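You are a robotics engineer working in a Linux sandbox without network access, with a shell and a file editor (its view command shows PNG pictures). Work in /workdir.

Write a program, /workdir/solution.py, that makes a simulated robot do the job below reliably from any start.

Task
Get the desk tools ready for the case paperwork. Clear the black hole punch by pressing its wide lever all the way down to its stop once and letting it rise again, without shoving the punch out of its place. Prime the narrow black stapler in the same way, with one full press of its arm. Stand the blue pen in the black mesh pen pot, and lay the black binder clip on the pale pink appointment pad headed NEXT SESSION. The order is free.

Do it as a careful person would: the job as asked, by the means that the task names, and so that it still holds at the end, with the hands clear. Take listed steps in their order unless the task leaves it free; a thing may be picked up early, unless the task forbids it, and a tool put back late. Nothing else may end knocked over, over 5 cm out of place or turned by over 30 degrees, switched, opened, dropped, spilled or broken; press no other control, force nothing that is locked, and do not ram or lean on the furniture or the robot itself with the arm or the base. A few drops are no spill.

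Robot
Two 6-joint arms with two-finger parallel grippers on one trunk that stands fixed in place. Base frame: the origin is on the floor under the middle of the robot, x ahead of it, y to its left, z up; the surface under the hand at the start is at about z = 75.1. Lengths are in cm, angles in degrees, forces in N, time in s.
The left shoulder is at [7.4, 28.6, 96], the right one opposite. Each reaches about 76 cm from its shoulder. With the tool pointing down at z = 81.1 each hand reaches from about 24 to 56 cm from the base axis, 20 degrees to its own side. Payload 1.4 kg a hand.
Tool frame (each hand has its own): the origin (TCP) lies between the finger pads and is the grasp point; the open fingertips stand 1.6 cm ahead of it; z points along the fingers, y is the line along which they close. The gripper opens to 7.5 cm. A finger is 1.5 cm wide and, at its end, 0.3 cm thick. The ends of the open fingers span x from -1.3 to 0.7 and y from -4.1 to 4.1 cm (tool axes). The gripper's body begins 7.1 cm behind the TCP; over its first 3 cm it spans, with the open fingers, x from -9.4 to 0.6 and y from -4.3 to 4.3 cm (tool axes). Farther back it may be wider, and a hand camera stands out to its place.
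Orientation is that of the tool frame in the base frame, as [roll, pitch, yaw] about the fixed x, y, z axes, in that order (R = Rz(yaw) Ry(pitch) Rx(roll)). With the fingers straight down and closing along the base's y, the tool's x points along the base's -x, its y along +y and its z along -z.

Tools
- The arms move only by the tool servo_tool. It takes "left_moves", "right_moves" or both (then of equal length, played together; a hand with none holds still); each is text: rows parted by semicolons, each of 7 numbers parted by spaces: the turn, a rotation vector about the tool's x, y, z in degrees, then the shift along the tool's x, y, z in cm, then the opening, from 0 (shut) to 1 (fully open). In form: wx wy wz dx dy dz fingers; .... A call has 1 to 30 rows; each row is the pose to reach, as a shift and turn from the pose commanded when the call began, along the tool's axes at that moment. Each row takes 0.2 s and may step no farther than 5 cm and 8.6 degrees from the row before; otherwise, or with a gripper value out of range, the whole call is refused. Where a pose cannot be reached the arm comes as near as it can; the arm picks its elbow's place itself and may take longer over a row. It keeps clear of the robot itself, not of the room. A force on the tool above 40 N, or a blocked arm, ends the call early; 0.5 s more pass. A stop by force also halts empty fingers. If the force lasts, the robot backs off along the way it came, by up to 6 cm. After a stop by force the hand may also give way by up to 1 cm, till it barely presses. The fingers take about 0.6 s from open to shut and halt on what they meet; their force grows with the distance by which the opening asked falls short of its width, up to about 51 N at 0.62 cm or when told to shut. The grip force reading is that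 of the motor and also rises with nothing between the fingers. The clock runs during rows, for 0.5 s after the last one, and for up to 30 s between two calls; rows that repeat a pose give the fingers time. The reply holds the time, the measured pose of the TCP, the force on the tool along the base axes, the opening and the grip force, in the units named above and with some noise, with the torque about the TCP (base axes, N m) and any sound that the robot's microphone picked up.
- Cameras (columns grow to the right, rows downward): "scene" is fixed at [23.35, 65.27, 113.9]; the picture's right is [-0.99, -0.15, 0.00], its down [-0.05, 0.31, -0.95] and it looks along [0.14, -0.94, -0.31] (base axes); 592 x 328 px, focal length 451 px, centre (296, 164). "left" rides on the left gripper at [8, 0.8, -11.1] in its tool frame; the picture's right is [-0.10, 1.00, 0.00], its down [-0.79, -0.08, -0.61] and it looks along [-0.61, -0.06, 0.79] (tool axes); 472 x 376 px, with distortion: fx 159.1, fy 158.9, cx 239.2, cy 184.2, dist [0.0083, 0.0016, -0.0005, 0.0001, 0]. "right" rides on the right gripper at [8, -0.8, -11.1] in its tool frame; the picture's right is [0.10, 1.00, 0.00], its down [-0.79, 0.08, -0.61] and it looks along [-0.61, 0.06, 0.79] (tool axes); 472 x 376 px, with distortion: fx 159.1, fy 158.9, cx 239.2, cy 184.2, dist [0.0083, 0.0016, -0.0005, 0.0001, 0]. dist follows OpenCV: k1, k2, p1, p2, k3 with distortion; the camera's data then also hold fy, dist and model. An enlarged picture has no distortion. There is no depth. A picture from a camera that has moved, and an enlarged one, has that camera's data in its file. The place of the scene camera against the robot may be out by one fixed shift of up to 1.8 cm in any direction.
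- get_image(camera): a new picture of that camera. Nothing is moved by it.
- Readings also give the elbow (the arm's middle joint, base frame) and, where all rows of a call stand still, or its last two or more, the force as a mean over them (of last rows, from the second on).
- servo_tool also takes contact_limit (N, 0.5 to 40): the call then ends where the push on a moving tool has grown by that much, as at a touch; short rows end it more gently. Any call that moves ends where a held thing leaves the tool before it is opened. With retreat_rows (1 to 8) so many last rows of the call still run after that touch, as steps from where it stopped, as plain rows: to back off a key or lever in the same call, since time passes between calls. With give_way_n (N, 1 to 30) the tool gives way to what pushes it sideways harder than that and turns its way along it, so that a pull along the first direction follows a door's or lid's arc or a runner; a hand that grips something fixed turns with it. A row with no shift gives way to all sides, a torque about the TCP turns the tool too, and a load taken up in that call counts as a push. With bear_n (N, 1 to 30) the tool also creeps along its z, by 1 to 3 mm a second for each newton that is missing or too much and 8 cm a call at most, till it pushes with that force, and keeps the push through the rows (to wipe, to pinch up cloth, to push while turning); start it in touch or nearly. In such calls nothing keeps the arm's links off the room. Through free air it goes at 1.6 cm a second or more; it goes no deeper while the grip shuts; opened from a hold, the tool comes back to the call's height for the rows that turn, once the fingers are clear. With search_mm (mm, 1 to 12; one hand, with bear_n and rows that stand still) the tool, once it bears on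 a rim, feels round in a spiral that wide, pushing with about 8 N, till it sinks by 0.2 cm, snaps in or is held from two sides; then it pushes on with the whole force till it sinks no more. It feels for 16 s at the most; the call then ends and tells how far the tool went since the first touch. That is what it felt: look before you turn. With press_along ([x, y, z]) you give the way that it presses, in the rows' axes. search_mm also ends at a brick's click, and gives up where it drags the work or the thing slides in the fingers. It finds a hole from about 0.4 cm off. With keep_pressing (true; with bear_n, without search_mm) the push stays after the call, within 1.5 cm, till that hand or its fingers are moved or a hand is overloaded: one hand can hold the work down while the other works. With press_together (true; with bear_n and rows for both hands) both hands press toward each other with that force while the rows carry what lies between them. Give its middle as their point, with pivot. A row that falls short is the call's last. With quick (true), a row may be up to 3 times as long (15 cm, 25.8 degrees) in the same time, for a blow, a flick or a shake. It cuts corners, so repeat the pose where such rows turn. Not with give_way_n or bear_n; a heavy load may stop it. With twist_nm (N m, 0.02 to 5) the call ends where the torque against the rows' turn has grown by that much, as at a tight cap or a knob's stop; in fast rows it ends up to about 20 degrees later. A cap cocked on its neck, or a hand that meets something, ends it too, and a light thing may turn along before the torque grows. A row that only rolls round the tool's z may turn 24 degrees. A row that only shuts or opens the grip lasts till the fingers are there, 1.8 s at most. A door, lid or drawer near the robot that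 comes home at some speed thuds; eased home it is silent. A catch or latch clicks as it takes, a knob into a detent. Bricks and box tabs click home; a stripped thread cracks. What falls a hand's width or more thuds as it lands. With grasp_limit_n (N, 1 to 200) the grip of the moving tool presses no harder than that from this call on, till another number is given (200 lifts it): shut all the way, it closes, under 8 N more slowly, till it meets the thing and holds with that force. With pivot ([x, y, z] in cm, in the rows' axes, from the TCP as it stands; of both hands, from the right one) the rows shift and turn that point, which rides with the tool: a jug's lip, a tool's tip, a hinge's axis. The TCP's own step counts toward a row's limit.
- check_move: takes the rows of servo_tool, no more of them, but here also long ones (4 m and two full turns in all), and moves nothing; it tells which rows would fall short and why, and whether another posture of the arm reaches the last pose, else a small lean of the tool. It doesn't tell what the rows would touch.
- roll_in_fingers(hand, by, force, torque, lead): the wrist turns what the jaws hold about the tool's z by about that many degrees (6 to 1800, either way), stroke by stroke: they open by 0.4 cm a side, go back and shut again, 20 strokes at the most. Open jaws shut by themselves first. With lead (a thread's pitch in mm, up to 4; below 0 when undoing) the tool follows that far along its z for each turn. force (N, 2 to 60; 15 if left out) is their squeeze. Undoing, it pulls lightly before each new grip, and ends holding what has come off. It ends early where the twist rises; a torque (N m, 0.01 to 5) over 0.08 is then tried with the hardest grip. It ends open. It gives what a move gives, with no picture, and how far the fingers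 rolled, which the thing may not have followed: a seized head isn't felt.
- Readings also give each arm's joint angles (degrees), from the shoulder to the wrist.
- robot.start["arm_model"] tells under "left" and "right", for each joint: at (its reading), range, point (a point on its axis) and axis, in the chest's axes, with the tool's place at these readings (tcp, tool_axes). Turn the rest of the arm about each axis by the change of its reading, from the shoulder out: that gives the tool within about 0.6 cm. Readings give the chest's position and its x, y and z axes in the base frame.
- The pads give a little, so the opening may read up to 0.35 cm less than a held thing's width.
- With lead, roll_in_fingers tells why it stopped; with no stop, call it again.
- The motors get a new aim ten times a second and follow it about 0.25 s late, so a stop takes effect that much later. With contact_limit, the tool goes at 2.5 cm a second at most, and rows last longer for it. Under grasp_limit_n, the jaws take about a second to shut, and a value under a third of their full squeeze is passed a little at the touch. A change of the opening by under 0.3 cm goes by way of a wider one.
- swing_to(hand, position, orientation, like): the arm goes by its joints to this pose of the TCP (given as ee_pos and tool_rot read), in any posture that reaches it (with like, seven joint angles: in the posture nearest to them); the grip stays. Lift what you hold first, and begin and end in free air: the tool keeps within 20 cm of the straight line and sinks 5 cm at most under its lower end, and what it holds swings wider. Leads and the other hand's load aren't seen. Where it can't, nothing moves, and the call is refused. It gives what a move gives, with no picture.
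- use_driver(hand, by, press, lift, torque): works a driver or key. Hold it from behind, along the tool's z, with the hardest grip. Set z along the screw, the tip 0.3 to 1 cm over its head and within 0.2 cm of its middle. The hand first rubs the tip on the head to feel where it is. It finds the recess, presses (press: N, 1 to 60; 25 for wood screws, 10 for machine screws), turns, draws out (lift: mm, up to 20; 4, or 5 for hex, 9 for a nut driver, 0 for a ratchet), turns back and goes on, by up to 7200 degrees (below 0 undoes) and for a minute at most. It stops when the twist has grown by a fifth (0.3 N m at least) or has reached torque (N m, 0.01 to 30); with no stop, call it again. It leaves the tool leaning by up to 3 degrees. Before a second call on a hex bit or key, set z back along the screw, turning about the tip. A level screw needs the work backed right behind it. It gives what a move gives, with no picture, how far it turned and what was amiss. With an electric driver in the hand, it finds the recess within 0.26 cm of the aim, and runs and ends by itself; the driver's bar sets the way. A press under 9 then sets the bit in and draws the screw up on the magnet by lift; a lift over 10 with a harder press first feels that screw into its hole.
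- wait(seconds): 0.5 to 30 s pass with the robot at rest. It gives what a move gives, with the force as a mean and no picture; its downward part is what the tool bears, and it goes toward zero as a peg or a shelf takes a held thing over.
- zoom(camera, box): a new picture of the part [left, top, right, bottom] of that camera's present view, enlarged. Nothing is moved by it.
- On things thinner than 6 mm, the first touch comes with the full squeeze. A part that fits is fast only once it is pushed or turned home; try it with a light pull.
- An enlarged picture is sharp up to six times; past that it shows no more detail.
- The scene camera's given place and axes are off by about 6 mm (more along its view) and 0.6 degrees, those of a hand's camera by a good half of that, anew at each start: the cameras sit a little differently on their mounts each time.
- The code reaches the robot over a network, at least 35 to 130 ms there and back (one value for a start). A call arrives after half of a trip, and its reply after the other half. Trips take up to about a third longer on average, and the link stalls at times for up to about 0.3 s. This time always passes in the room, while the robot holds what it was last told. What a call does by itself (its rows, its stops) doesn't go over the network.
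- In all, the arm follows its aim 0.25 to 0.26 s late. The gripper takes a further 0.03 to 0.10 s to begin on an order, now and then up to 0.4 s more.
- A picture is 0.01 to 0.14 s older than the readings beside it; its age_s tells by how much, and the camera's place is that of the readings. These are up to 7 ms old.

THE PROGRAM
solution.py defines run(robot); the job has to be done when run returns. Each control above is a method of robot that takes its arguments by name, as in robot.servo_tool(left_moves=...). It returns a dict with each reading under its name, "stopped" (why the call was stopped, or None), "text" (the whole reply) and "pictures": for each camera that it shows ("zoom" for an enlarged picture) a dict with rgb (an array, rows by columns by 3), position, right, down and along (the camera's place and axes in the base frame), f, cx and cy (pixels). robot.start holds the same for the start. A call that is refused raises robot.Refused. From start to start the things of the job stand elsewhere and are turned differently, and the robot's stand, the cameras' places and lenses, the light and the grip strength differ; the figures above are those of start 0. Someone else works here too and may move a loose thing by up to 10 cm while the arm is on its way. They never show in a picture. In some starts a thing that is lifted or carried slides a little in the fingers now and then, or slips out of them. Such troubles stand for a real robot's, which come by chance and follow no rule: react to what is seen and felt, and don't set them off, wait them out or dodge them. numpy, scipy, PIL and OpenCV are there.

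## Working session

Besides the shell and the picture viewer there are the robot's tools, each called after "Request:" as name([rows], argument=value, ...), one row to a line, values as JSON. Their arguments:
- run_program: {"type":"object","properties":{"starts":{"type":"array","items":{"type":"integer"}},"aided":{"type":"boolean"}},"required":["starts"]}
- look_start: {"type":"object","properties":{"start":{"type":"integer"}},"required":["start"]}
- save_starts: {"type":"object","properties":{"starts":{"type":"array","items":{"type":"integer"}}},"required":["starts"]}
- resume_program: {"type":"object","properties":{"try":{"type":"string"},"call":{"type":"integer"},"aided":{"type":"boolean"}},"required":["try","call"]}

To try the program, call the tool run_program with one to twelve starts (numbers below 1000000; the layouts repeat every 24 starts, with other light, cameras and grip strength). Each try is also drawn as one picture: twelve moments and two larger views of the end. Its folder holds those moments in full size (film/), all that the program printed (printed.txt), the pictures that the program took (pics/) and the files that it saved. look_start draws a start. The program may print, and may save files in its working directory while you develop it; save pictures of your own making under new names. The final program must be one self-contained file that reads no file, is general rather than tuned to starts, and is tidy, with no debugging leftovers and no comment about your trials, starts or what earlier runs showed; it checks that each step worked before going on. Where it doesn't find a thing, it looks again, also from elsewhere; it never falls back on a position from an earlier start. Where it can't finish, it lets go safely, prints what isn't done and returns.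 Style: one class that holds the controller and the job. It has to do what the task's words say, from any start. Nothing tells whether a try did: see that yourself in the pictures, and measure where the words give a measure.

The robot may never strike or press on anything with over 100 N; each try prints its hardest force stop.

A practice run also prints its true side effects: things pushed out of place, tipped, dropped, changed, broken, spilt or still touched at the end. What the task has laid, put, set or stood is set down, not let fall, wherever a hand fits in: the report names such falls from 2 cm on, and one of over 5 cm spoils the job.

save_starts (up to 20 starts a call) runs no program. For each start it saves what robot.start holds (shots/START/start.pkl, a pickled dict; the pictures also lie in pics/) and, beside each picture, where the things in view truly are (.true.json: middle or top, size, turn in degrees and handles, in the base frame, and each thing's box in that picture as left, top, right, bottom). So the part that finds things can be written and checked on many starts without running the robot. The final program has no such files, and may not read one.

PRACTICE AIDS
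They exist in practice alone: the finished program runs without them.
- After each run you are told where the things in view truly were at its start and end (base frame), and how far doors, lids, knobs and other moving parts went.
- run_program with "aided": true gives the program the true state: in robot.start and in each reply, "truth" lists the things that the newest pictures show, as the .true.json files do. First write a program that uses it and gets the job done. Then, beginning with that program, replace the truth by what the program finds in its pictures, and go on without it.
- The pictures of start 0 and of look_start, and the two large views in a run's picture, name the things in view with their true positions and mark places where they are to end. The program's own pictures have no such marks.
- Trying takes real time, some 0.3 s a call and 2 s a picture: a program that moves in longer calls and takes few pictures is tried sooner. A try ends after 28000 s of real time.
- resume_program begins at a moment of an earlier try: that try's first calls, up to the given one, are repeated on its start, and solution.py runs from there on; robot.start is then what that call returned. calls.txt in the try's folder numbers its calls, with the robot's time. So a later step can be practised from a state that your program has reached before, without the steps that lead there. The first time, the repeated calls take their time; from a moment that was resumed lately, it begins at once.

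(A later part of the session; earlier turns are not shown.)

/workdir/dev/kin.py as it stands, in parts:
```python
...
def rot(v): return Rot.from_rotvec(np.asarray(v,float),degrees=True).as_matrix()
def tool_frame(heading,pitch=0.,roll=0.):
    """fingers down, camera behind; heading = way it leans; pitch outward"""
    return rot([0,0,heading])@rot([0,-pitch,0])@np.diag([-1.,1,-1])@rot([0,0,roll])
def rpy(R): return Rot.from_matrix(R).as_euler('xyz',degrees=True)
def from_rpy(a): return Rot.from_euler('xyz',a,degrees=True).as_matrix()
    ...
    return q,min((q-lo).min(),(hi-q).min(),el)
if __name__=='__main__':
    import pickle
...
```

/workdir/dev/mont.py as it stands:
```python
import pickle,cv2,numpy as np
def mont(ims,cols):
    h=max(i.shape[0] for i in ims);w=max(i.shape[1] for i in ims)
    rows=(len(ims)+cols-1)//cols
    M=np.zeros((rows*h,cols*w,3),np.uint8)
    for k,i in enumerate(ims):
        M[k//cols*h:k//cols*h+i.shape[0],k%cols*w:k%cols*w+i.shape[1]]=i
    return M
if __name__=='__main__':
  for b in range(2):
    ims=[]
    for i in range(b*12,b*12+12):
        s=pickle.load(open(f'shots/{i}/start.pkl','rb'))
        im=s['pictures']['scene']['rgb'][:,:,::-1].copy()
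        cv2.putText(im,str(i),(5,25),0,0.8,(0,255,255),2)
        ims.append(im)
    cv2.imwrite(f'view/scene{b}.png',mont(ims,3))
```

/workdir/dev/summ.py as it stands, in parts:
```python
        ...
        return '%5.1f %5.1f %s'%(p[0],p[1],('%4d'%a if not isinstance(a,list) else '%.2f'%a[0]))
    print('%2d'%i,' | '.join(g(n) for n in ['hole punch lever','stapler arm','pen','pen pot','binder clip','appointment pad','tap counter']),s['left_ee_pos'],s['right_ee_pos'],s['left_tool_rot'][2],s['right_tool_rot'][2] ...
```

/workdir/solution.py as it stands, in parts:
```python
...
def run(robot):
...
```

```bash
cd /workdir && cat > dev/vis.py <<'E'
import numpy as np, cv2, pickle
from kin import *
from mont import mont
DESK=75.1
class View:
    def __init__(s,pic,reading=None,hand=None):
        s.rgb=pic['rgb'];s.pos=np.array(pic['position'],float)
        s.R=np.array([pic['right'],pic['down'],pic['along']],float)
        s.f=np.array([pic['f'],pic.get('fy',pic['f'])]);s.c=np.array([pic['cx'],pic['cy']])
        s.k=np.array(pic.get('dist',[0]*5),float)
        s.lum=np.log(cv2.GaussianBlur(s.rgb[:,:,:2].astype(np.float32).mean(2),(0,0),0.7)+12)
        s.free=np.ones(s.lum.shape,np.uint8)
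        s.pivot=s.pos.copy()
        if hand:
            s.tcp=np.array(reading[hand+'_ee_pos']);s.tool=from_rpy(reading[hand+'_tool_rot']);s.pivot=s.tcp
            g=reading[hand+'_finger_gap']/2
            for part in gripper(g):
                uv=s.project(s.tcp+part@s.tool.T)
                cv2.fillConvexPoly(s.free,cv2.convexHull(uv.astype(np.int32)),0)
            s.free=cv2.erode(s.free,np.ones((5,5),np.uint8))
        s.pos0,s.R0=s.pos.copy(),s.R.copy()
    def correct(s,e):
        Q=rot(e[3:]);s.pos=s.pivot+Q@(s.pos0-s.pivot)+e[:3];s.R=s.R0@Q.T
    def project(s,X):
        d=(X-s.pos)@s.R.T
        n=d[...,:2]/np.maximum(d[...,2:],0.5)
        r2=np.minimum((n*n).sum(-1,keepdims=True),6)
        return n*(1+s.k[0]*r2+s.k[1]*r2*r2)*s.f+s.c
def gripper(g):
    parts=[]
    for sd in(1,-1):
        parts.append(np.array([[x,sd*(g+y),z] for x,y,z in [(0.6,-0.1,1.7),(-0.8,-0.1,1.7),(0.6,0.4,1.7),(-0.8,0.4,1.7),(0.8,-0.1,-5),(0.8,2.6,-5),(-9.4,-0.1,-6),(-9.4,2.2,-6),(0.8,2.6,-8),(0.8,-0.1,-8)]]))
    parts.append(np.array([[x,y,z] for x in(-9.4,0.3) for y in(-4.6,4.6) for z in(-7.1,-10.5)]))
    parts.append(np.array([[x,y,z] for x in(-7,-2) for y in(-3.5,3.5) for z in(-10,-18)]))
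    return parts
def slab(x0,x1,w,z0,z1,r=0.):
    a=np.radians([0,45,90])
    ring=[(cx+sx*r*np.cos(t),sy*(w-r+r*np.sin(t))) for cx,sx in((x0+r,-1),(x1-r,1)) for sy in(1,-1) for t in (a if r else a[:1])]
    return np.array([(x,y,z) for x,y in ring for z in(z0,z1)])
def disc(r,zs,n=28):
    a=np.arange(n)*2*np.pi/n
    return np.array([(r*np.cos(t),r*np.sin(t),z) for t in a for z in zs])
def sections(rows):
    return np.array([(x,s*w,z) for x,w,z in rows for s in(1,-1)])
def place(P,pose):
    return P@rot([0,0,pose[2]]).T+[pose[0],pose[1],DESK]
def outline(v,parts,pose,step=3.):
    W=[place(p,pose) for p in parts];U=[v.project(w).astype(np.float32) for w in W]
    H=[cv2.convexHull(u,returnPoints=False)[:,0] for u in U]
    E=[]
    for u,h in zip(U,H):
        a=u[h];d=np.roll(a,-1,0)-a;L=np.hypot(*d.T)+1e-6
        E.append((a,np.c_[d[:,1],-d[:,0]]/L[:,None],L))
    out=[]
    for i,(h,(a,n,L)) in enumerate(zip(H,E)):
        cum=np.r_[0,np.cumsum(L)];t=np.arange(step/2,min(cum[-1],4000),step)
        k=np.searchsorted(cum,t,'right')-1;f=((t-cum[k])/L[k])[:,None]
        h2=np.roll(h,-1);P=parts[i][h[k]]*(1-f)+parts[i][h2[k]]*f
        uv=U[i][h[k]]*(1-f)+U[i][h2[k]]*f+1.5*n[k];keep=np.ones(len(t),bool)
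        for j,(b,m,_) in enumerate(E):
            if j!=i: keep&=((uv@m.T-(b*m).sum(1)).max(1)>0)
        out.append((P[keep],n[k][keep],np.c_[np.full(len(t),i),h[k],h2[k],f][keep]))
    return [np.concatenate(o) for o in zip(*out)]
def sample(img,uv,border=0):
    uv=uv.astype(np.float32)
    return cv2.remap(img,uv[...,0],uv[...,1],cv2.INTER_LINEAR,borderValue=border)
def edges(v,uv,n,reach,sign=1,img=None):
    t=np.arange(-reach-1,reach+1.01,0.5)
    grid=uv[:,None]+t[None,:,None]*n[:,None]
    prof=np.exp(sample(v.lum,grid));ok=sample(v.free,grid).min(1)>0
    g=sign*(prof[:,4:]-prof[:,:-4])/prof.max(1,keepdims=True);t=t[2:-2]
    k=np.clip((g*(1-0.4*(t/reach)**2)).argmax(1),1,len(t)-2);i=np.arange(len(k))
    a,b,c=g[i,k-1],g[i,k],g[i,k+1]
    return t[k]+0.25*np.clip((a-c)/np.minimum(a-2*b+c,-1e-6),-1,1),b*ok
def draw(v,items,scale=2):
    im=cv2.resize((255*(v.rgb[:,:,::-1]/255.)**0.7).astype(np.uint8),None,fx=scale,fy=scale,interpolation=cv2.INTER_CUBIC)
    cs,_=cv2.findContours(cv2.resize(1-v.free,None,fx=scale,fy=scale,interpolation=0),0,1);cv2.drawContours(im,cs,-1,(255,255,0),1)
    for parts,pose in items:
        P,n,_=outline(v,parts,pose,2.)
        for u in v.project(place(P,pose)):
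            if abs(u).max()<2000: cv2.circle(im,tuple(((u+.5)*scale-.5).round().astype(int)),1,(0,0,255),-1)
    return im
E
cat > dev/models.py <<'E'
from vis import *
def punch(p):
    rows=p[7:].reshape(-1,3)
    sec=lambda r:[(r[0],r[1],r[2]),(r[0]+0.15,r[1],r[2]-0.55)]
    return [slab(-5.25,5.25,5.75,0.25,p[0],p[1]),slab(p[2],p[3],p[4],1,p[5],0.4)]+[sections(sec(a)+sec(b)) for a,b in zip(rows[:-1],rows[1:])]
PUNCH=np.array([1.5,0.9,-4.3,-0.6,5.0,3.8,0, -3.5,4.7,3.9, -0.5,4.8,5.9, 2.5,4.7,7.0, 5.0,4.3,7.4])
def stapler(p):
    return [slab(-7.5,7.5,1.9,0.2,p[0],p[1]),slab(p[2],p[3],p[4],1,3.2,0.2),sections(p[5:].reshape(-1,3))]
STAPLER=np.array([1.0,1.2,-7.0,-4.5,1.5, -7.2,1.2,3.0, -7.1,1.1,4.0, -6.3,1.7,3.2, -4,1.1,4.9, 0,1.1,5.5, 0,1.8,4.4, 4,1.1,5.6, 5.8,1.7,4.6, 6.7,0.8,5.2, 6.9,0.9,4.4, 6.3,1.1,3.2, -4.5,1.1,2.4])
def pot(p): return [np.r_[disc(p[0],[0]),disc(p[1],[p[2]])]]
POT=np.array([4.0,4.1,9.8])
def pad(p): return [slab(p[0],p[1],p[2],0.85,0.9)]
PAD=np.array([-6.35,6.35,4.5])
def clip(p): return [sections([(p[0],1.6,0),(p[0],1.6,1.7),(p[1],1.6,1.7),(p[1],1.6,0),(p[2],1.6,p[3]),(p[2],1.6,p[4])])]
CLIP=np.array([-2.65,-1.2,-0.4,0.6,1.0])
def pen(p): return [np.array([(x,r*np.cos(a),0.5+r*np.sin(a)) for x,r in[(-7.1,0.3),(-6.2,0.5),(5.6,0.5),(7.1,0.1)] for a in np.arange(8)*np.pi/4])]
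def poses(truth):
    T={t['name']:t for t in truth};o={}
    if 'hole punch lever' in T: c=T['hole punch lever']['pivot'];o['punch']=np.array([c[0]-2.03,c[1]+2.05,135])
    if 'stapler arm' in T: c=T['stapler arm']['pivot'];o['stapler']=np.array([c[0]+4.17,c[1]+4.15,45])
    for k,n,a in[('pen','pen',0),('pot','pen pot',0),('clip','binder clip',-90),('pad','appointment pad',0)]:
        if n in T: o[k]=np.array(list(T[n].get('centre',T[n].get('top'))[:2])+[T[n]['yaw']+a])
    return o
FN=dict(punch=punch,stapler=stapler,pot=pot,pad=pad,clip=clip,pen=pen)
PAR=dict(punch=PUNCH,stapler=STAPLER,pot=POT,pad=PAD,clip=CLIP,pen=np.zeros(1))
E
cat > dev/t1.py <<'E'
from models import *
s,out=pickle.load(open('/workdir/runs/005_start14/data.pkl','rb'))
P=poses(s['truth']);ims=[]
for h,k,m,r in [o for o in out if o[1]=='survey'][3::13]:
    v=View(r['pictures'][h],m,h)
    ims.append(draw(v,[(FN[n](PAR[n]),P[n]) for n in P]))
cv2.imwrite('/workdir/view/a.png',mont(ims,2))
E
cd dev && python3 t1.py
```

```text
(no output)
```

View /workdir/view/a.png

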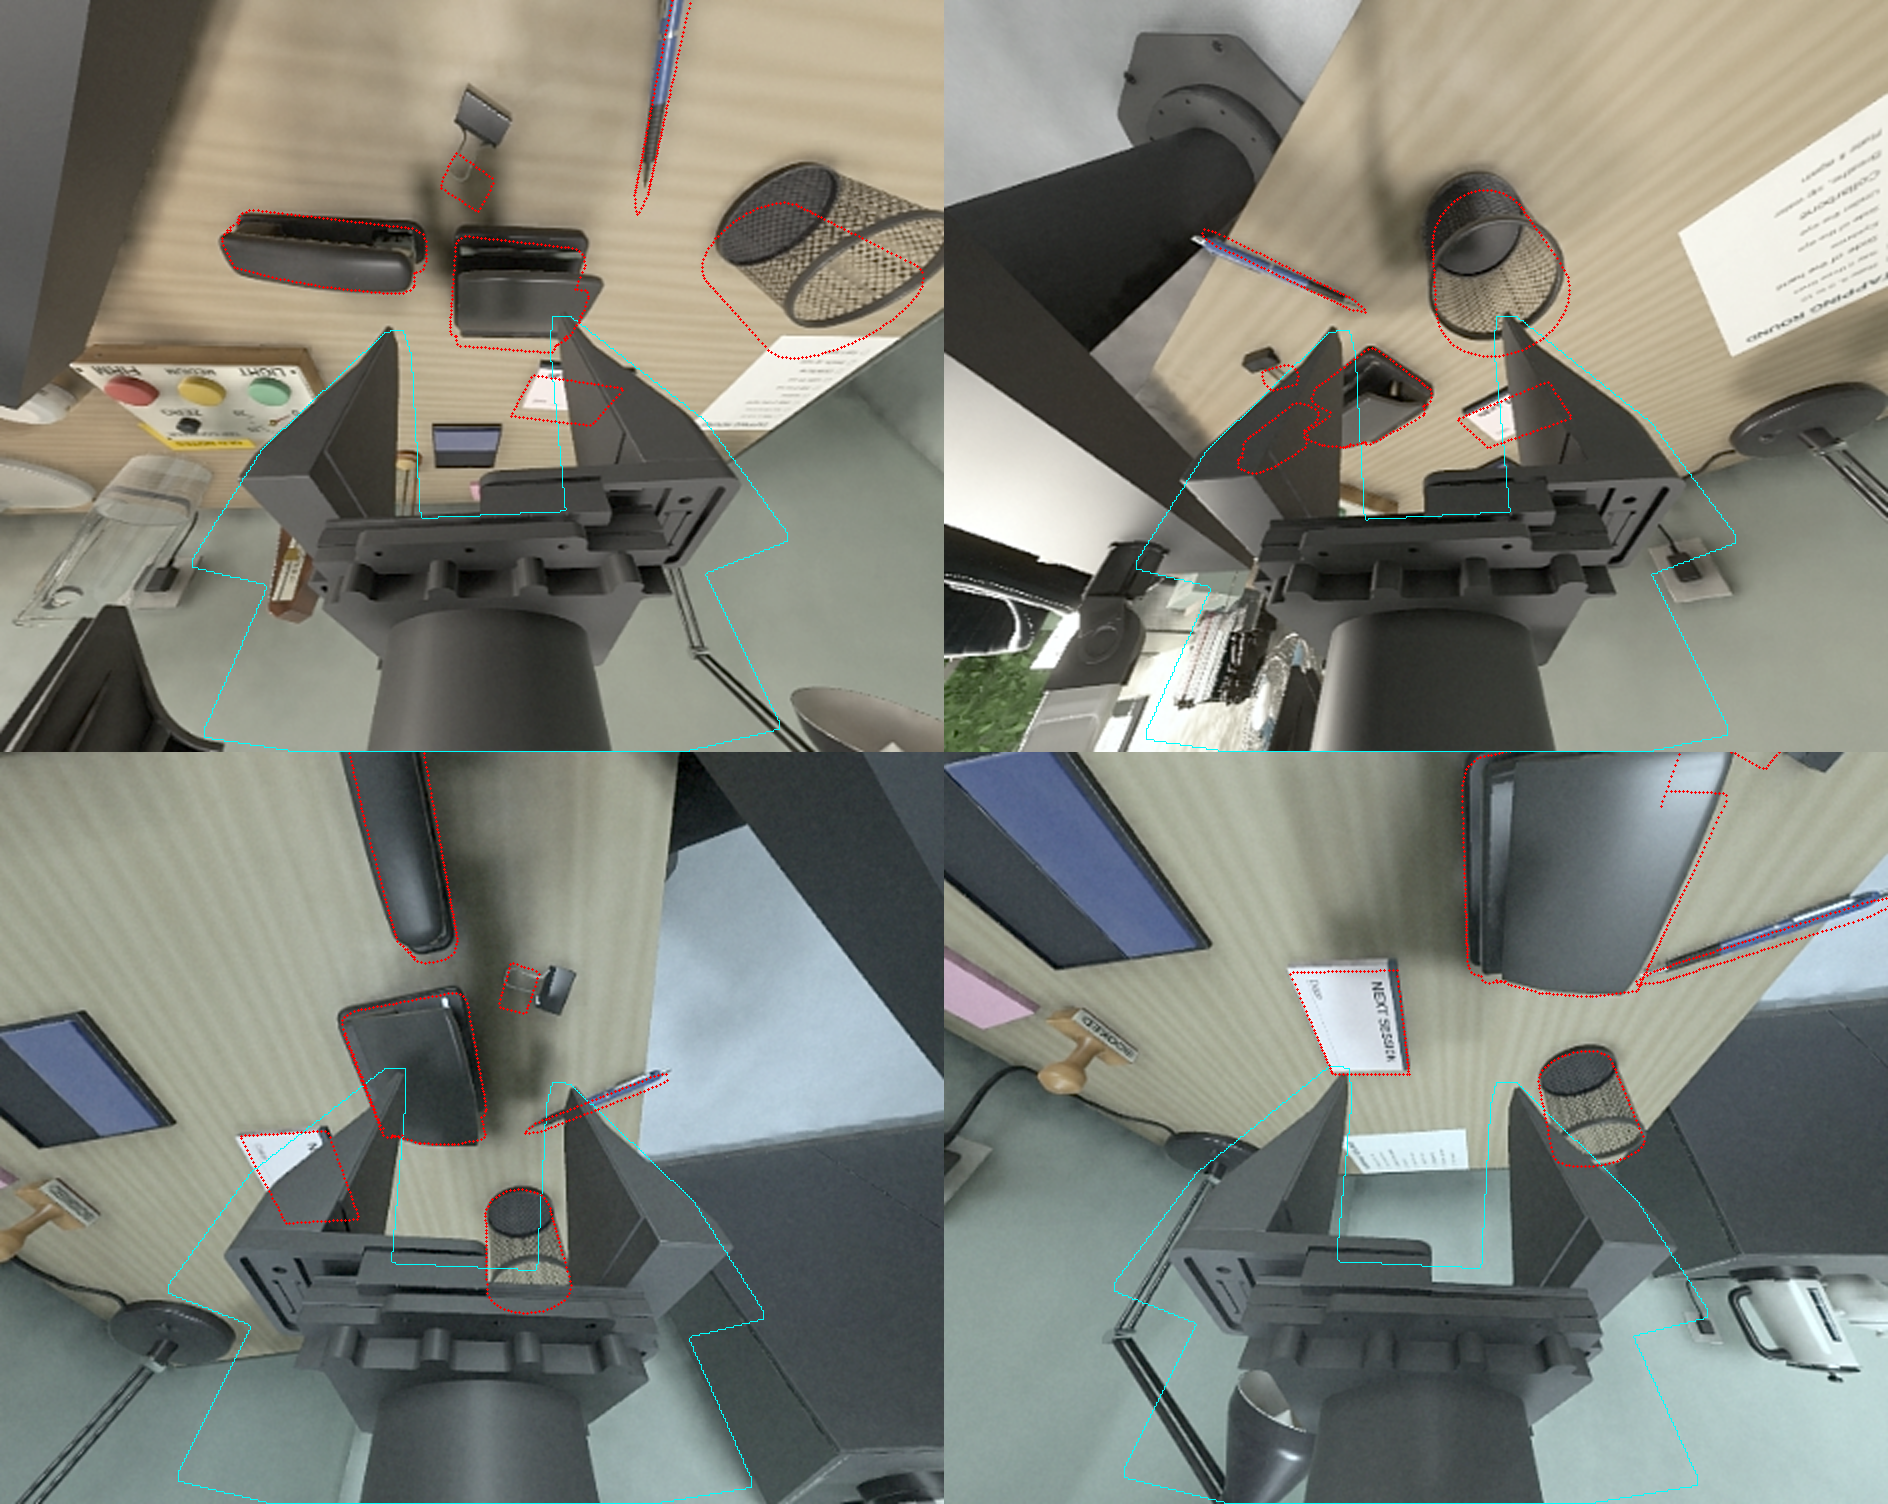

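```bash
cd /workdir/dev && sed -i "s/('clip','binder clip',-90)/('clip','binder clip',90)/" models.py && cat > calib.py <<'E'
from models import *
import sys,os
def pts(parts,ix):
    A=np.concatenate(parts);off=np.r_[0,np.cumsum([len(p) for p in parts])][ix[:,0].astype(int)]
    return A[off+ix[:,1].astype(int)]*(1-ix[:,3:])+A[off+ix[:,2].astype(int)]*ix[:,3:]
def meas(v,P,par,reach,names):
    M=[]
    for n in names:
        if n not in P: continue
        parts=FN[n](par[n])
        if ((place(np.concatenate(parts),P[n])-v.pos)@v.R[2]).min()<3: continue
        X,nn,ix=outline(v,parts,P[n],3.)
        if len(X)==0: continue
        uv=v.project(place(X,P[n]))
        d,w=edges(v,uv,nn,reach,-1 if n=='pad' else 1)
        k=w>(0.06 if n=='pad' else 0.12)
        if k.sum()>4: M.append((n,X[k],nn[k],ix[k],uv[k]+d[k,None]*nn[k]))
    return M
def fitview(v,P,par,e,names,reaches):
    for reach in reaches:
        v.correct(e);M=meas(v,P,par,reach,names)
        if not M: return e,M,9
        W=np.concatenate([place(m[1],P[m[0]]) for m in M]);N=np.concatenate([m[2] for m in M]);T=np.concatenate([m[4] for m in M])
        def res(e): v.correct(e);return ((v.project(W)-T)*N).sum(1)
        for it in range(3):
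            r=res(e);J=np.array([(res(e+0.01*d)-r)/0.01 for d in np.eye(6)]).T
            w=1/(1+(r/(0.25*reach))**2)/(0.25*reach)**2/5
            pr=1/np.array([1,1,1,4,4,4.])**2
            e=e-np.linalg.solve(J.T@(J*w[:,None])+np.diag(pr),J.T@(w*r)+pr*e)
    r=res(e)
    return e,M,(abs(r)<1).mean()
if __name__=='__main__':
    V=[]
    for run in['005_start0','005_start14']:
        s,out=pickle.load(open(f'/workdir/runs/{run}/data.pkl','rb'));P=poses(s['truth'])
        for h,k,m,r in out:
            if k!='survey': continue
            V.append(dict(run=run,h=h,m=m,v=View(r['pictures'][h],m,h),P=P,e=np.zeros(6)))
    par={k:v.copy() for k,v in PAR.items()};names=list(FN)
    for rnd in range(7):
        for g in V:
            if rnd<2:
                med=np.median([x['e'] for x in V if x['run']==g['run'] and x['h']==g['h']],0) if rnd else np.zeros(6)
                best=max([fitview(g['v'],g['P'],par,e0,names,[14,10,7,5,4,3]) for e0 in([g['e'],med] if rnd else [med])],key=lambda t:t[2]*sum(len(m[1]) for m in t[1]))
            else: best=fitview(g['v'],g['P'],par,g['e'],names,[4,3,3])
            g['e'],g['M'],g['q']=best;g['v'].correct(g['e'])
        print(rnd,np.median([g['q'] for g in V]))
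        if rnd<1: continue
        for n in['punch','stapler','pot','clip']:
            D=[(g,m) for g in V if g['q']>0.5 for m in g['M'] if m[0]==n]
            def res(p):
                parts=FN[n](p)
                return np.concatenate([((g['v'].project(place(pts(parts,m[3]),g['P'][n]))-m[4])*m[2]).sum(1) for g,m in D])
            p=par[n];r=res(p);J=np.array([(res(p+0.01*d)-r)/0.01 for d in np.eye(len(p))]).T
            w=1/(1+r**2)/10
            par[n]=p-np.linalg.solve(J.T@(J*w[:,None])+np.eye(len(p))*8,J.T@(w*r)+8*(p-PAR[n]))
    np.set_printoptions(precision=2,suppress=True,linewidth=200)
    for n in par: print(n,par[n])
    pickle.dump((par,[(g['run'],g['h'],g['m'],g['e'],g['q']) for g in V]),open('calib.pkl','wb'))
    for g in V[:52:2]+V[52::2]:
        T=g['v'].tool
        print(g['run'][9:],g['h'][0],'%.2f'%g['q'],np.round(g['m'][g['h']+'_joint angles'])[[0,1,3,4,5,6]].astype(int),'t',g['e'][:3],'rot(tool)',T.T@g['e'][3:])
    cv2.imwrite('/workdir/view/a.png',mont([draw(g['v'],[(FN[n](par[n]),g['P'][n]) for n in g['P']])[:500] for g in V[5::17]],2))
E
time python3 calib.py
```

```text
0 0.7883405249910105
1 0.7904592179348107
2 0.8443488952813218
3 0.8674481218807459
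4 0.8833527694570843
5 0.8821262855127127
6 0.8797848854181871
punch [ 1.42  0.96 -4.28 -0.57  5.11  3.61  0.   -3.35  5.15  3.66 -0.73  5.05  5.94  2.77  5.11  7.05  4.73  4.82  7.4 ]
stapler [ 0.54  1.1  -7.05 -4.5   1.28 -7.16  1.33  3.02 -6.88  1.1   4.04 -6.34  1.76  3.2  -4.02  1.23  4.86  0.04  1.34  5.55  0.06  1.92  4.36  4.02  1.32  5.86  5.98  1.7   4.95  6.72  0.77  5.39  6.76
  0.71  4.37  6.6   0.95  3.16 -4.5   1.09  2.41]
pot [4.01 4.02 9.84]
pad [-6.35  6.35  4.5 ]
clip [-2.44 -1.38 -0.46  0.32  1.  ]
pen [0.]
0 l 0.92 [ 23  28  78  51  74 -33] t [ 0.21 -0.95  0.34] rot(tool) [-2.42 -0.3   2.54]
0 l 0.89 [40 47 51 81 91 64] t [-0.03  0.08 -0.9 ] rot(tool) [ 2.26 -3.37  2.1 ]
0 l 0.94 [ 27  43  52  76  87 -18] t [ 0.53 -0.74 -0.04] rot(tool) [-2.51 -0.82  1.83]
0 l 0.93 [23 19 89 60 96 27] t [ 0.77 -0.04 -0.89] rot(tool) [ 0.41 -3.16  1.41]
0 l 0.91 [ 55  51  45  68 100  33] t [ 0.2  -0.81 -0.44] rot(tool) [-0.89 -3.23  2.14]
0 l 0.88 [46 41 58 73 90  0] t [ 0.23 -1.12 -0.44] rot(tool) [-2.44 -1.86  1.98]
0 l 0.89 [ 38  31  76  59  85 -20] t [ 0.48 -1.   -0.12] rot(tool) [-2.51 -0.87  2.08]
0 l 0.96 [ 37  30  76  72  89 -29] t [ 0.41 -0.88 -0.5 ] rot(tool) [-2.51 -1.06  1.73]
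0 l 0.95 [ 28  41  63  72  84 -53] t [ 0.11 -1.03 -0.2 ] rot(tool) [-2.73  0.28  1.97]
0 l 0.85 [ 30  12 106  38  93   9] t [ 0.75 -0.52  0.39] rot(tool) [-1.63 -1.68  1.93]
0 l 0.97 [ 28  28  83  56  88 -10] t [ 0.65 -0.63  0.09] rot(tool) [-2.23 -1.05  1.92]
0 l 0.93 [38 28 79 68 94 37] t [ 0.2  -0.43 -0.72] rot(tool) [ 0.03 -3.67  1.78]
0 l 0.92 [54 55 36 82 92 19] t [ 0.31 -0.89 -0.77] rot(tool) [-1.56 -2.97  2.07]
0 r 0.79 [ 13  34  74  54  77 -34] t [ 0.06 -0.    0.79] rot(tool) [ 0.3  -0.6   0.41]
0 r 0.90 [ 51  34  66  75 102  68] t [-0.17  0.11  0.46] rot(tool) [-1.37 -0.65  1.37]
0 r 0.91 [28 15 98 60 98 50] t [-0.37  0.29  0.44] rot(tool) [-1.09 -1.77  1.18]
0 r 0.95 [37 24 79 76 90 19] t [-0.22  0.62  0.35] rot(tool) [ 0.74 -1.58  1.22]
0 r 0.85 [31 45 56 70 95 27] t [-0.58  0.31  0.32] rot(tool) [-0.2  -2.65  0.7 ]
0 r 0.83 [30 30 77 73 90  2] t [-0.06  0.31  0.43] rot(tool) [ 1.03 -1.65  1.38]
0 r 0.79 [ 25  13 100  60  90  -3] t [-0.08  0.16  0.51] rot(tool) [ 0.3  -1.53  1.15]
0 r 0.82 [ 17  10 112  31  76 -25] t [-0.14 -0.21  0.82] rot(tool) [ 0.71 -0.8   0.8 ]
0 r 0.76 [ 20  29  80  53  86 -10] t [-0.35 -0.03  1.06] rot(tool) [ 0.93 -1.11  0.09]
0 r 0.84 [28 25 86 63 90  3] t [-0.35  0.39  0.39] rot(tool) [ 1.24 -2.04  0.86]
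0 r 0.85 [33 29 83 66 92 46] t [-0.22  0.11  0.25] rot(tool) [-1.24 -1.84  1.05]
0 r 0.82 [38 33 72 66 99 44] t [-0.32  0.34  0.27] rot(tool) [-0.21 -1.98  1.06]
0 r 0.82 [ 22   2 118  44  84 -19] t [ 0.05 -0.02  0.59] rot(tool) [-0.01 -1.33  0.72]
14 l 0.87 [ 23  27  79  50  74 -33] t [ 0.56 -0.88  0.49] rot(tool) [-1.03  0.39  3.86]
14 l 0.85 [40 47 52 81 91 65] t [ 0.18 -0.19 -0.16] rot(tool) [ 0.33 -2.11  3.38]
14 l 0.89 [ 27  43  52  76  87 -18] t [ 0.74 -0.71  0.16] rot(tool) [-1.19 -0.12  3.44]
14 l 0.86 [24 19 89 60 96 26] t [ 0.52 -0.17  0.47] rot(tool) [-0.76 -1.17  3.17]
14 l 0.90 [ 55  51  45  67 101  33] t [ 0.33 -0.56 -0.1 ] rot(tool) [-0.72 -1.6   3.78]
14 l 0.93 [46 40 58 73 90  0] t [ 0.57 -0.88 -0.07] rot(tool) [-1.45 -0.67  3.46]
14 l 0.87 [ 38  31  77  58  85 -20] t [ 0.66 -0.89  0.23] rot(tool) [-1.37 -0.07  3.52]
14 l 0.91 [ 37  30  76  72  89 -29] t [ 0.62 -1.05  0.06] rot(tool) [-1.51  0.14  3.12]
14 l 0.93 [ 28  40  64  72  84 -53] t [ 0.6  -1.16  0.07] rot(tool) [-0.62  0.66  3.39]
14 l 0.92 [ 30  12 106  38  94   9] t [ 0.62 -0.38  0.54] rot(tool) [-0.95 -0.58  3.42]
14 l 0.93 [ 27  28  84  55  88 -10] t [ 0.74 -0.55  0.39] rot(tool) [-1.3  -0.21  3.4 ]
14 l 0.94 [38 28 79 68 94 38] t [ 0.44 -0.44 -0.03] rot(tool) [-0.34 -1.64  3.5 ]
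14 l 0.92 [54 56 34 83 92 20] t [ 0.47 -0.71 -0.31] rot(tool) [-1.14 -1.52  3.63]
14 r 0.80 [ 12  34  74  54  77 -35] t [0.53 0.24 0.1 ] rot(tool) [-0.62 -0.57  0.15]
14 r 0.86 [ 51  34  66  75 102  68] t [ 0.11 -0.35 -0.42] rot(tool) [-1.29  0.55  0.78]
14 r 0.89 [28 15 99 60 99 50] t [-0.09 -0.2  -0.33] rot(tool) [-1.86 -0.2   0.67]
14 r 0.93 [37 24 79 76 90 19] t [ 0.2   0.01 -0.52] rot(tool) [-1.14 -0.89  0.58]
14 r 0.84 [31 44 56 70 95 27] t [ 0.07 -0.19 -0.47] rot(tool) [-1.61 -0.98  0.46]
14 r 0.88 [30 30 77 73 90  2] t [ 0.39  0.05 -0.33] rot(tool) [-0.78 -0.7   0.39]
14 r 0.75 [ 25  13 100  60  89  -3] t [ 0.34  0.   -0.43] rot(tool) [-1.04 -1.23  0.72]
14 r 0.83 [ 17  10 112  31  76 -25] t [0.55 0.08 0.28] rot(tool) [-0.38 -0.21  0.48]
14 r 0.81 [ 20  29  80  53  86 -10] t [ 0.39 -0.05  0.11] rot(tool) [-0.94 -0.4   0.24]
14 r 0.76 [28 25 87 63 91  3] t [ 0.18  0.04 -0.37] rot(tool) [-0.85 -1.18  0.37]
14 r 0.81 [33 29 84 65 92 46] t [ 0.02 -0.27 -0.54] rot(tool) [-1.77 -0.48  0.54]
14 r 0.83 [38 33 72 66 98 44] t [ 0.05 -0.31 -0.45] rot(tool) [-1.53 -0.53  0.66]
14 r 0.89 [ 22   1 118  44  84 -19] t [ 0.62 -0.01 -0.06] rot(tool) [-1.09 -0.93  0.24]
real	0m18.587s
user	0m19.669s
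sys	0m0.269s
```

```bash
cd /workdir/dev && cat > errfit.py <<'E'
from vis import *
np.set_printoptions(precision=2,suppress=True,linewidth=200)
par,D=pickle.load(open('calib.pkl','rb'))
s=pickle.load(open('/workdir/shots/0/start.pkl','rb'))
def twists(m,q):
    R=np.eye(3);t=np.zeros(3);A=[]
    for a,p,ax,qq in zip(m['at'],m['point'],m['axis'],q):
        ax=np.array(ax);p=np.array(p)
        if not ax.any(): continue
        A.append((R@p+t+[0,0,96],R@ax))
        Ri=rot(ax*(qq-a));t=t+R@(p-Ri@p);R=R@Ri
    return A
def basis(h,m,kind):
    q=m[h+'_joint angles'];A=twists(s['arm_model'][h],q);p=np.array(m[h+'_ee_pos']);T=from_rpy(m[h+'_tool_rot'])
    J=np.array([np.r_[np.cross(a,p-o)*np.pi/180,a] for o,a in A]).T
    B=[J];sig=[np.full(6,2.)]
    cam=T@[8,0,-11.1]
    B.append(np.r_[T,np.zeros((3,3))]);sig.append(np.full(3,.3))
    B.append(np.r_[np.array([np.cross(a,-cam)*np.pi/180 for a in T.T]).T,T]);sig.append(np.full(3,.4))
    if 'g' in kind:
        com=p+T@[-3,0,-13]
        tq=np.array([np.cross(com-o,[0,0,-1])@a/np.linalg.norm([20]) for o,a in A])
        B.append(J*tq);sig.append(np.full(6,2.))
    if 'b' in kind:
        B.append(np.r_[np.eye(3),np.zeros((3,3))]);sig.append(np.full(3,1.))
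    if 't' in kind:
        B.append(np.r_[np.zeros((3,3)),T]);sig.append(np.full(3,3.))
    if 's' in kind:
        B.append(J*(np.array(q)[[0,1,3,4,5,6]]-[30,30,70,65,90,0])/50);sig.append(np.full(6,1.))
    return np.concatenate(B,1),np.concatenate(sig)
for kind in['','b','g','gb','t','gbs']:
  print('==',kind)
  for run in['005_start0','005_start14']:
    for h in['left','right']:
        d=[x for x in D if x[0]==run and x[1]==h and x[4]>0.7]
        B=[basis(h,x[2],kind) for x in d];sig=B[0][1];w=1/np.array([.1,.1,.1,.25,.25,.25])
        A=np.concatenate([b[0]*w[:,None] for b in B]);y=np.concatenate([x[3]*w for x in d])
        th=np.linalg.solve(A.T@A+np.diag(1/sig**2),A.T@y)
        r=(y-A@th).reshape(-1,6)/w
        print(run[9:],h[0],r.std(0),'|',th[:6],th[6:9],th[9:12],th[12:] if len(kind)<3 else '')
E
python3 errfit.py
```

```text
== 
0 l [0.18 0.21 0.3  0.6  0.33 0.23] | [ 1.95 -0.78  0.92 -1.82  2.84 -0.14] [-0.3   0.31  0.6 ] [ 0.54 -0.31 -0.1 ] []
0 r [0.13 0.24 0.24 0.6  0.35 0.28] | [ 0.63 -0.45  0.41 -0.99  0.68  1.41] [ 0.31 -0.1  -0.39] [-0.11 -0.49  0.09] []
14 l [0.14 0.12 0.16 0.27 0.27 0.18] | [ 1.36  1.01 -0.57 -0.76  1.62 -2.14] [-0.48  0.18 -0.41] [ 0.18 -0.31  0.01] []
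14 r [0.1  0.12 0.2  0.39 0.34 0.16] | [ 0.16 -0.53  0.79 -1.08 -0.43  0.42] [-0.12 -0.47  0.34] [-0.47 -0.08  0.21] []
== b
0 l [0.16 0.12 0.26 0.52 0.3  0.23] | [ 0.49  0.79 -2.22 -0.54  2.88 -1.55] [-0.53  0.43  0.32] [ 0.82 -0.06 -0.08] [-1.47 -0.46 -0.58]
0 r [0.13 0.16 0.19 0.59 0.37 0.28] | [ 0.13  0.54 -1.39 -0.41  0.79  0.9 ] [-0.08 -0.21 -0.58] [-0.27 -0.27  0.11] [-0.99  0.07 -0.4 ]
14 l [0.1  0.09 0.15 0.19 0.24 0.18] | [ 0.37  1.5  -1.47 -0.38  1.67 -3.11] [-0.48  0.32 -0.34] [ 0.4  -0.27  0.  ] [-0.71 -0.59  0.02]
14 r [0.1  0.1  0.15 0.38 0.34 0.17] | [ 0.08  0.22 -0.69 -0.54 -0.39  0.36] [-0.39 -0.45  0.21] [-0.5   0.08  0.19] [-0.58 -0.24 -0.33]
== g
0 l [0.18 0.21 0.27 0.54 0.43 0.23] | [ 1.97 -2.91  2.67 -1.81  2.9  -0.13] [-0.34  0.31  0.77] [ 0.59 -0.14 -0.11] [ 0.    0.89 -1.3   2.65  0.56  0.05]
0 r [0.12 0.23 0.19 0.58 0.34 0.28] | [ 0.57 -0.83  3.97 -0.47  0.57  1.36] [ 0.41 -0.07 -0.08] [-0.01 -0.46  0.07] [ 0.    0.19 -3.33  5.55  2.19  0.01]
14 l [0.14 0.11 0.15 0.25 0.31 0.17] | [ 1.36  0.37  0.52 -0.73  1.65 -2.14] [-0.49  0.18 -0.35] [ 0.21 -0.29  0.01] [ 0.    0.28 -0.86  1.43 -0.84 -0.07]
14 r [0.09 0.11 0.15 0.33 0.26 0.16] | [ 0.12 -1.41  3.54 -0.57 -0.53  0.38] [-0.03 -0.46  0.7 ] [-0.37  0.05  0.2 ] [ 0.    0.37 -2.66  5.21  3.49 -0.03]
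== gb
0 l [0.15 0.11 0.26 0.49 0.32 0.23] | [ 0.52 -0.17 -1.17 -0.4   2.92 -1.52] [-0.5   0.43  0.46] [ 0.84 -0.04 -0.09] [ 0.    0.33 -0.75  1.91 -0.28  0.03 -1.37 -0.51 -0.6 ]
0 r [0.13 0.16 0.18 0.56 0.31 0.28] | [ 0.12  1.59 -0.24 -0.46  0.65  0.9 ] [ 0.04 -0.19 -0.28] [-0.14 -0.34  0.09] [ 0.   -0.38 -1.17  3.06  1.84  0.01 -1.03 -0.01 -0.01]
14 l [0.1  0.09 0.15 0.17 0.26 0.18] | [ 0.38  1.12 -0.44 -0.3   1.69 -3.1 ] [-0.45  0.32 -0.22] [ 0.42 -0.29  0.  ] [ 0.    0.13 -0.82  1.77 -0.44 -0.06 -0.66 -0.62  0.06]
14 r [0.09 0.1  0.14 0.32 0.24 0.16] | [ 0.08  0.04  0.95 -0.43 -0.52  0.36] [-0.24 -0.44  0.6 ] [-0.37  0.12  0.19] [ 0.    0.04 -1.41  3.89  3.16 -0.02 -0.49 -0.24 -0.04]
== t
0 l [0.18 0.21 0.3  0.61 0.32 0.23] | [ 1.96 -0.77  0.9  -1.79  2.86 -0.26] [-0.36  0.2   0.56] [-0.06  0.01 -0.05] [ 0.62 -0.34 -0.19]
0 r [0.13 0.24 0.24 0.61 0.35 0.28] | [ 0.63 -0.43  0.38 -0.95  0.68  0.56] [ 0.22 -0.02 -0.45] [ 0.   -0.04  0.02] [-0.12 -0.47  0.92]
14 l [0.14 0.12 0.16 0.27 0.27 0.18] | [ 1.36  1.01 -0.58 -0.76  1.63 -1.19] [-0.49  0.2  -0.41] [-0.06 -0.27 -0.03] [ 0.26 -0.03  1.  ]
14 r [0.1  0.12 0.2  0.39 0.33 0.16] | [ 0.17 -0.52  0.78 -1.07 -0.4  -0.69] [-0.14 -0.3   0.32] [0.09 0.03 0.1 ] [-0.6  -0.11  1.24]
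== gbs
0 l [0.16 0.12 0.26 0.46 0.28 0.21] | [ 0.44  0.57 -0.93 -0.43  2.85 -1.56] [-0.48  0.47  0.49] [ 0.77  0.12 -0.1 ] 
0 r [0.12 0.16 0.18 0.56 0.31 0.24] | [ 0.06  1.28 -1.01  0.11  0.61  0.85] [ 0.05 -0.19 -0.34] [-0.1  -0.32  0.09] 
14 l [0.1  0.09 0.15 0.17 0.25 0.17] | [ 0.4   1.08 -1.3   0.58  1.64 -3.07] [-0.43  0.31 -0.24] [ 0.36 -0.2   0.  ] 
14 r [0.09 0.09 0.14 0.3  0.23 0.15] | [ 0.03  0.79  0.45 -0.19 -0.54  0.32] [-0.22 -0.44  0.67] [-0.36 -0.08  0.18] 
```

View /workdir/view/a.png

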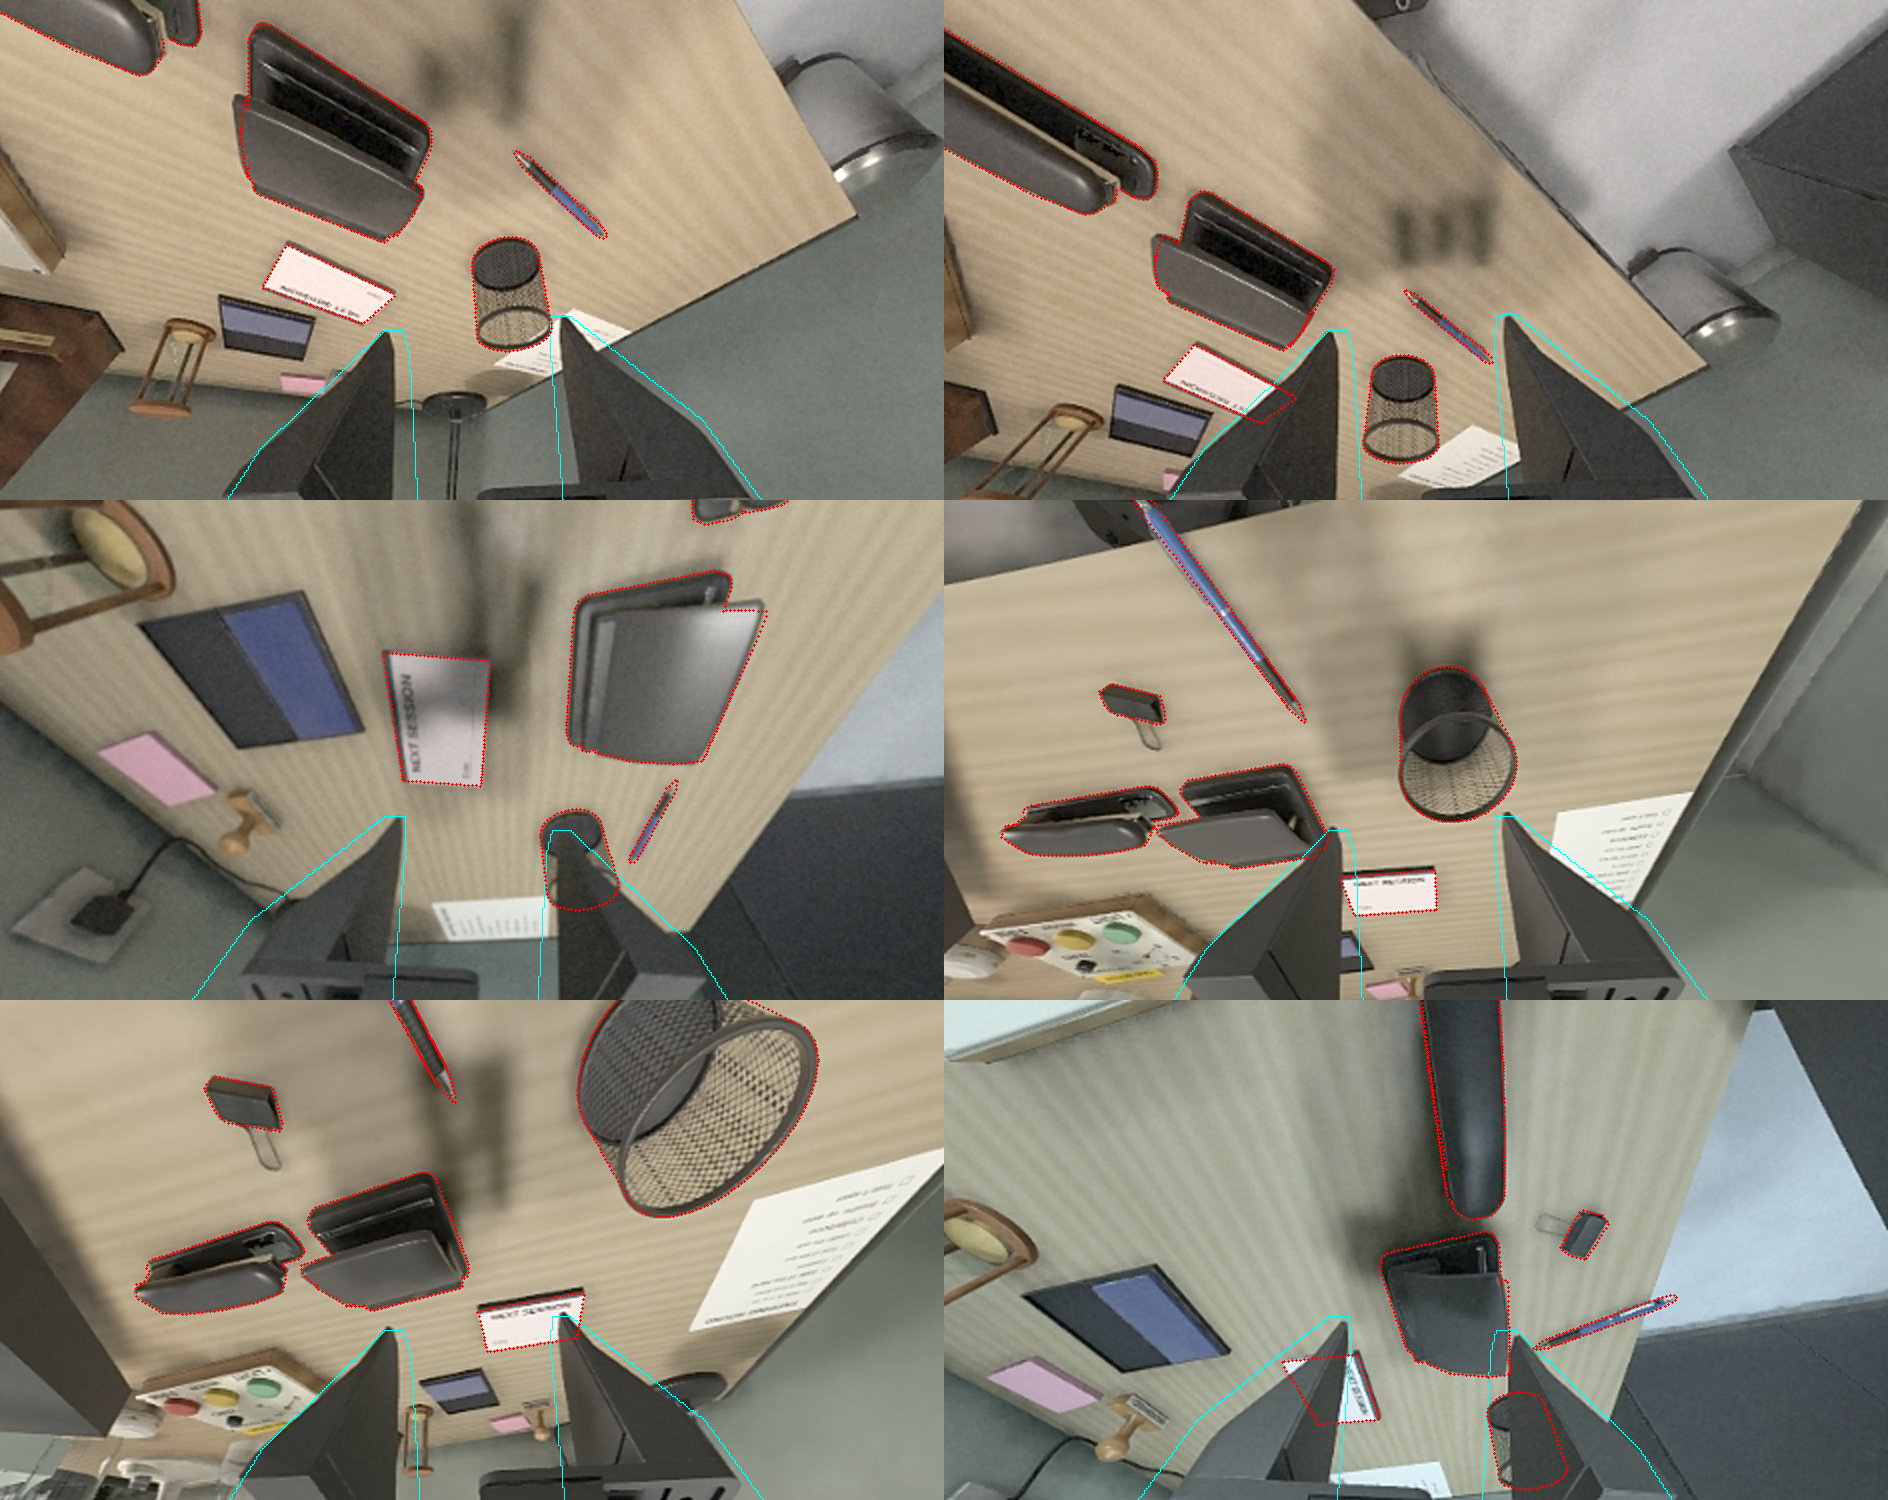

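```bash
cd /workdir && cat > solution.py <<'E'
import sys; sys.path.insert(0,'/workdir/dev')
import os, time, pickle, numpy as np
from kin import *
def proj(p,X):
    d=np.asarray(X)-p['position']; z=d@p['along']
    return np.array([p['cx']+p['f']*(d@p['right'])/z,p['cy']+p['f']*(d@p['down'])/z]),z
def run(robot):
    out=[]
    sc=robot.start['pictures']['scene']
    robot.swing_to(hand='right',position=[28,-42,100],orientation=[180,0,180])
    for hd in (0,-90):
        m=robot.swing_to(hand='left',position=[36,2,86] if hd==0 else [32,0,86],orientation=list(rpy(tool_frame(hd-8,0))))
        c,z=proj(sc,np.array(m['left_ee_pos'])+[0,0,6]); w=110; hh=w*328/592
        out.append(('scene',m,robot.zoom(camera='scene',box=[int(c[0]-w),int(c[1]-hh),int(c[0]+w),int(c[1]+hh)])))
        c,z=proj(sc,np.array(m['left_ee_pos'])); w=50; hh=w*328/592
        out.append(('scene',m,robot.zoom(camera='scene',box=[int(c[0]-w),int(c[1]-hh),int(c[0]+w),int(c[1]+hh)])))
    out.append(('left',m,robot.zoom(camera='left',box=[170,110,310,220])))
    m=robot.servo_tool(left_moves='0 0 0 0 0 0 0')
    out.append(('left',m,robot.zoom(camera='left',box=[170,110,310,220])))
    robot.swing_to(hand='left',position=[30,5,92],orientation=list(rpy(tool_frame(0,0))))
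    for z in (92,87,82,78):
        rows=';'.join('0 0 0 %f 0 %f 1'%(30-x,92-z) for x in np.arange(30,10,-1.))
        print(z,robot.check_move(left_moves=rows)['text'][:400])
    pickle.dump((robot.start,out),open('data.pkl','wb'))
E
```

```text
(no output)
```

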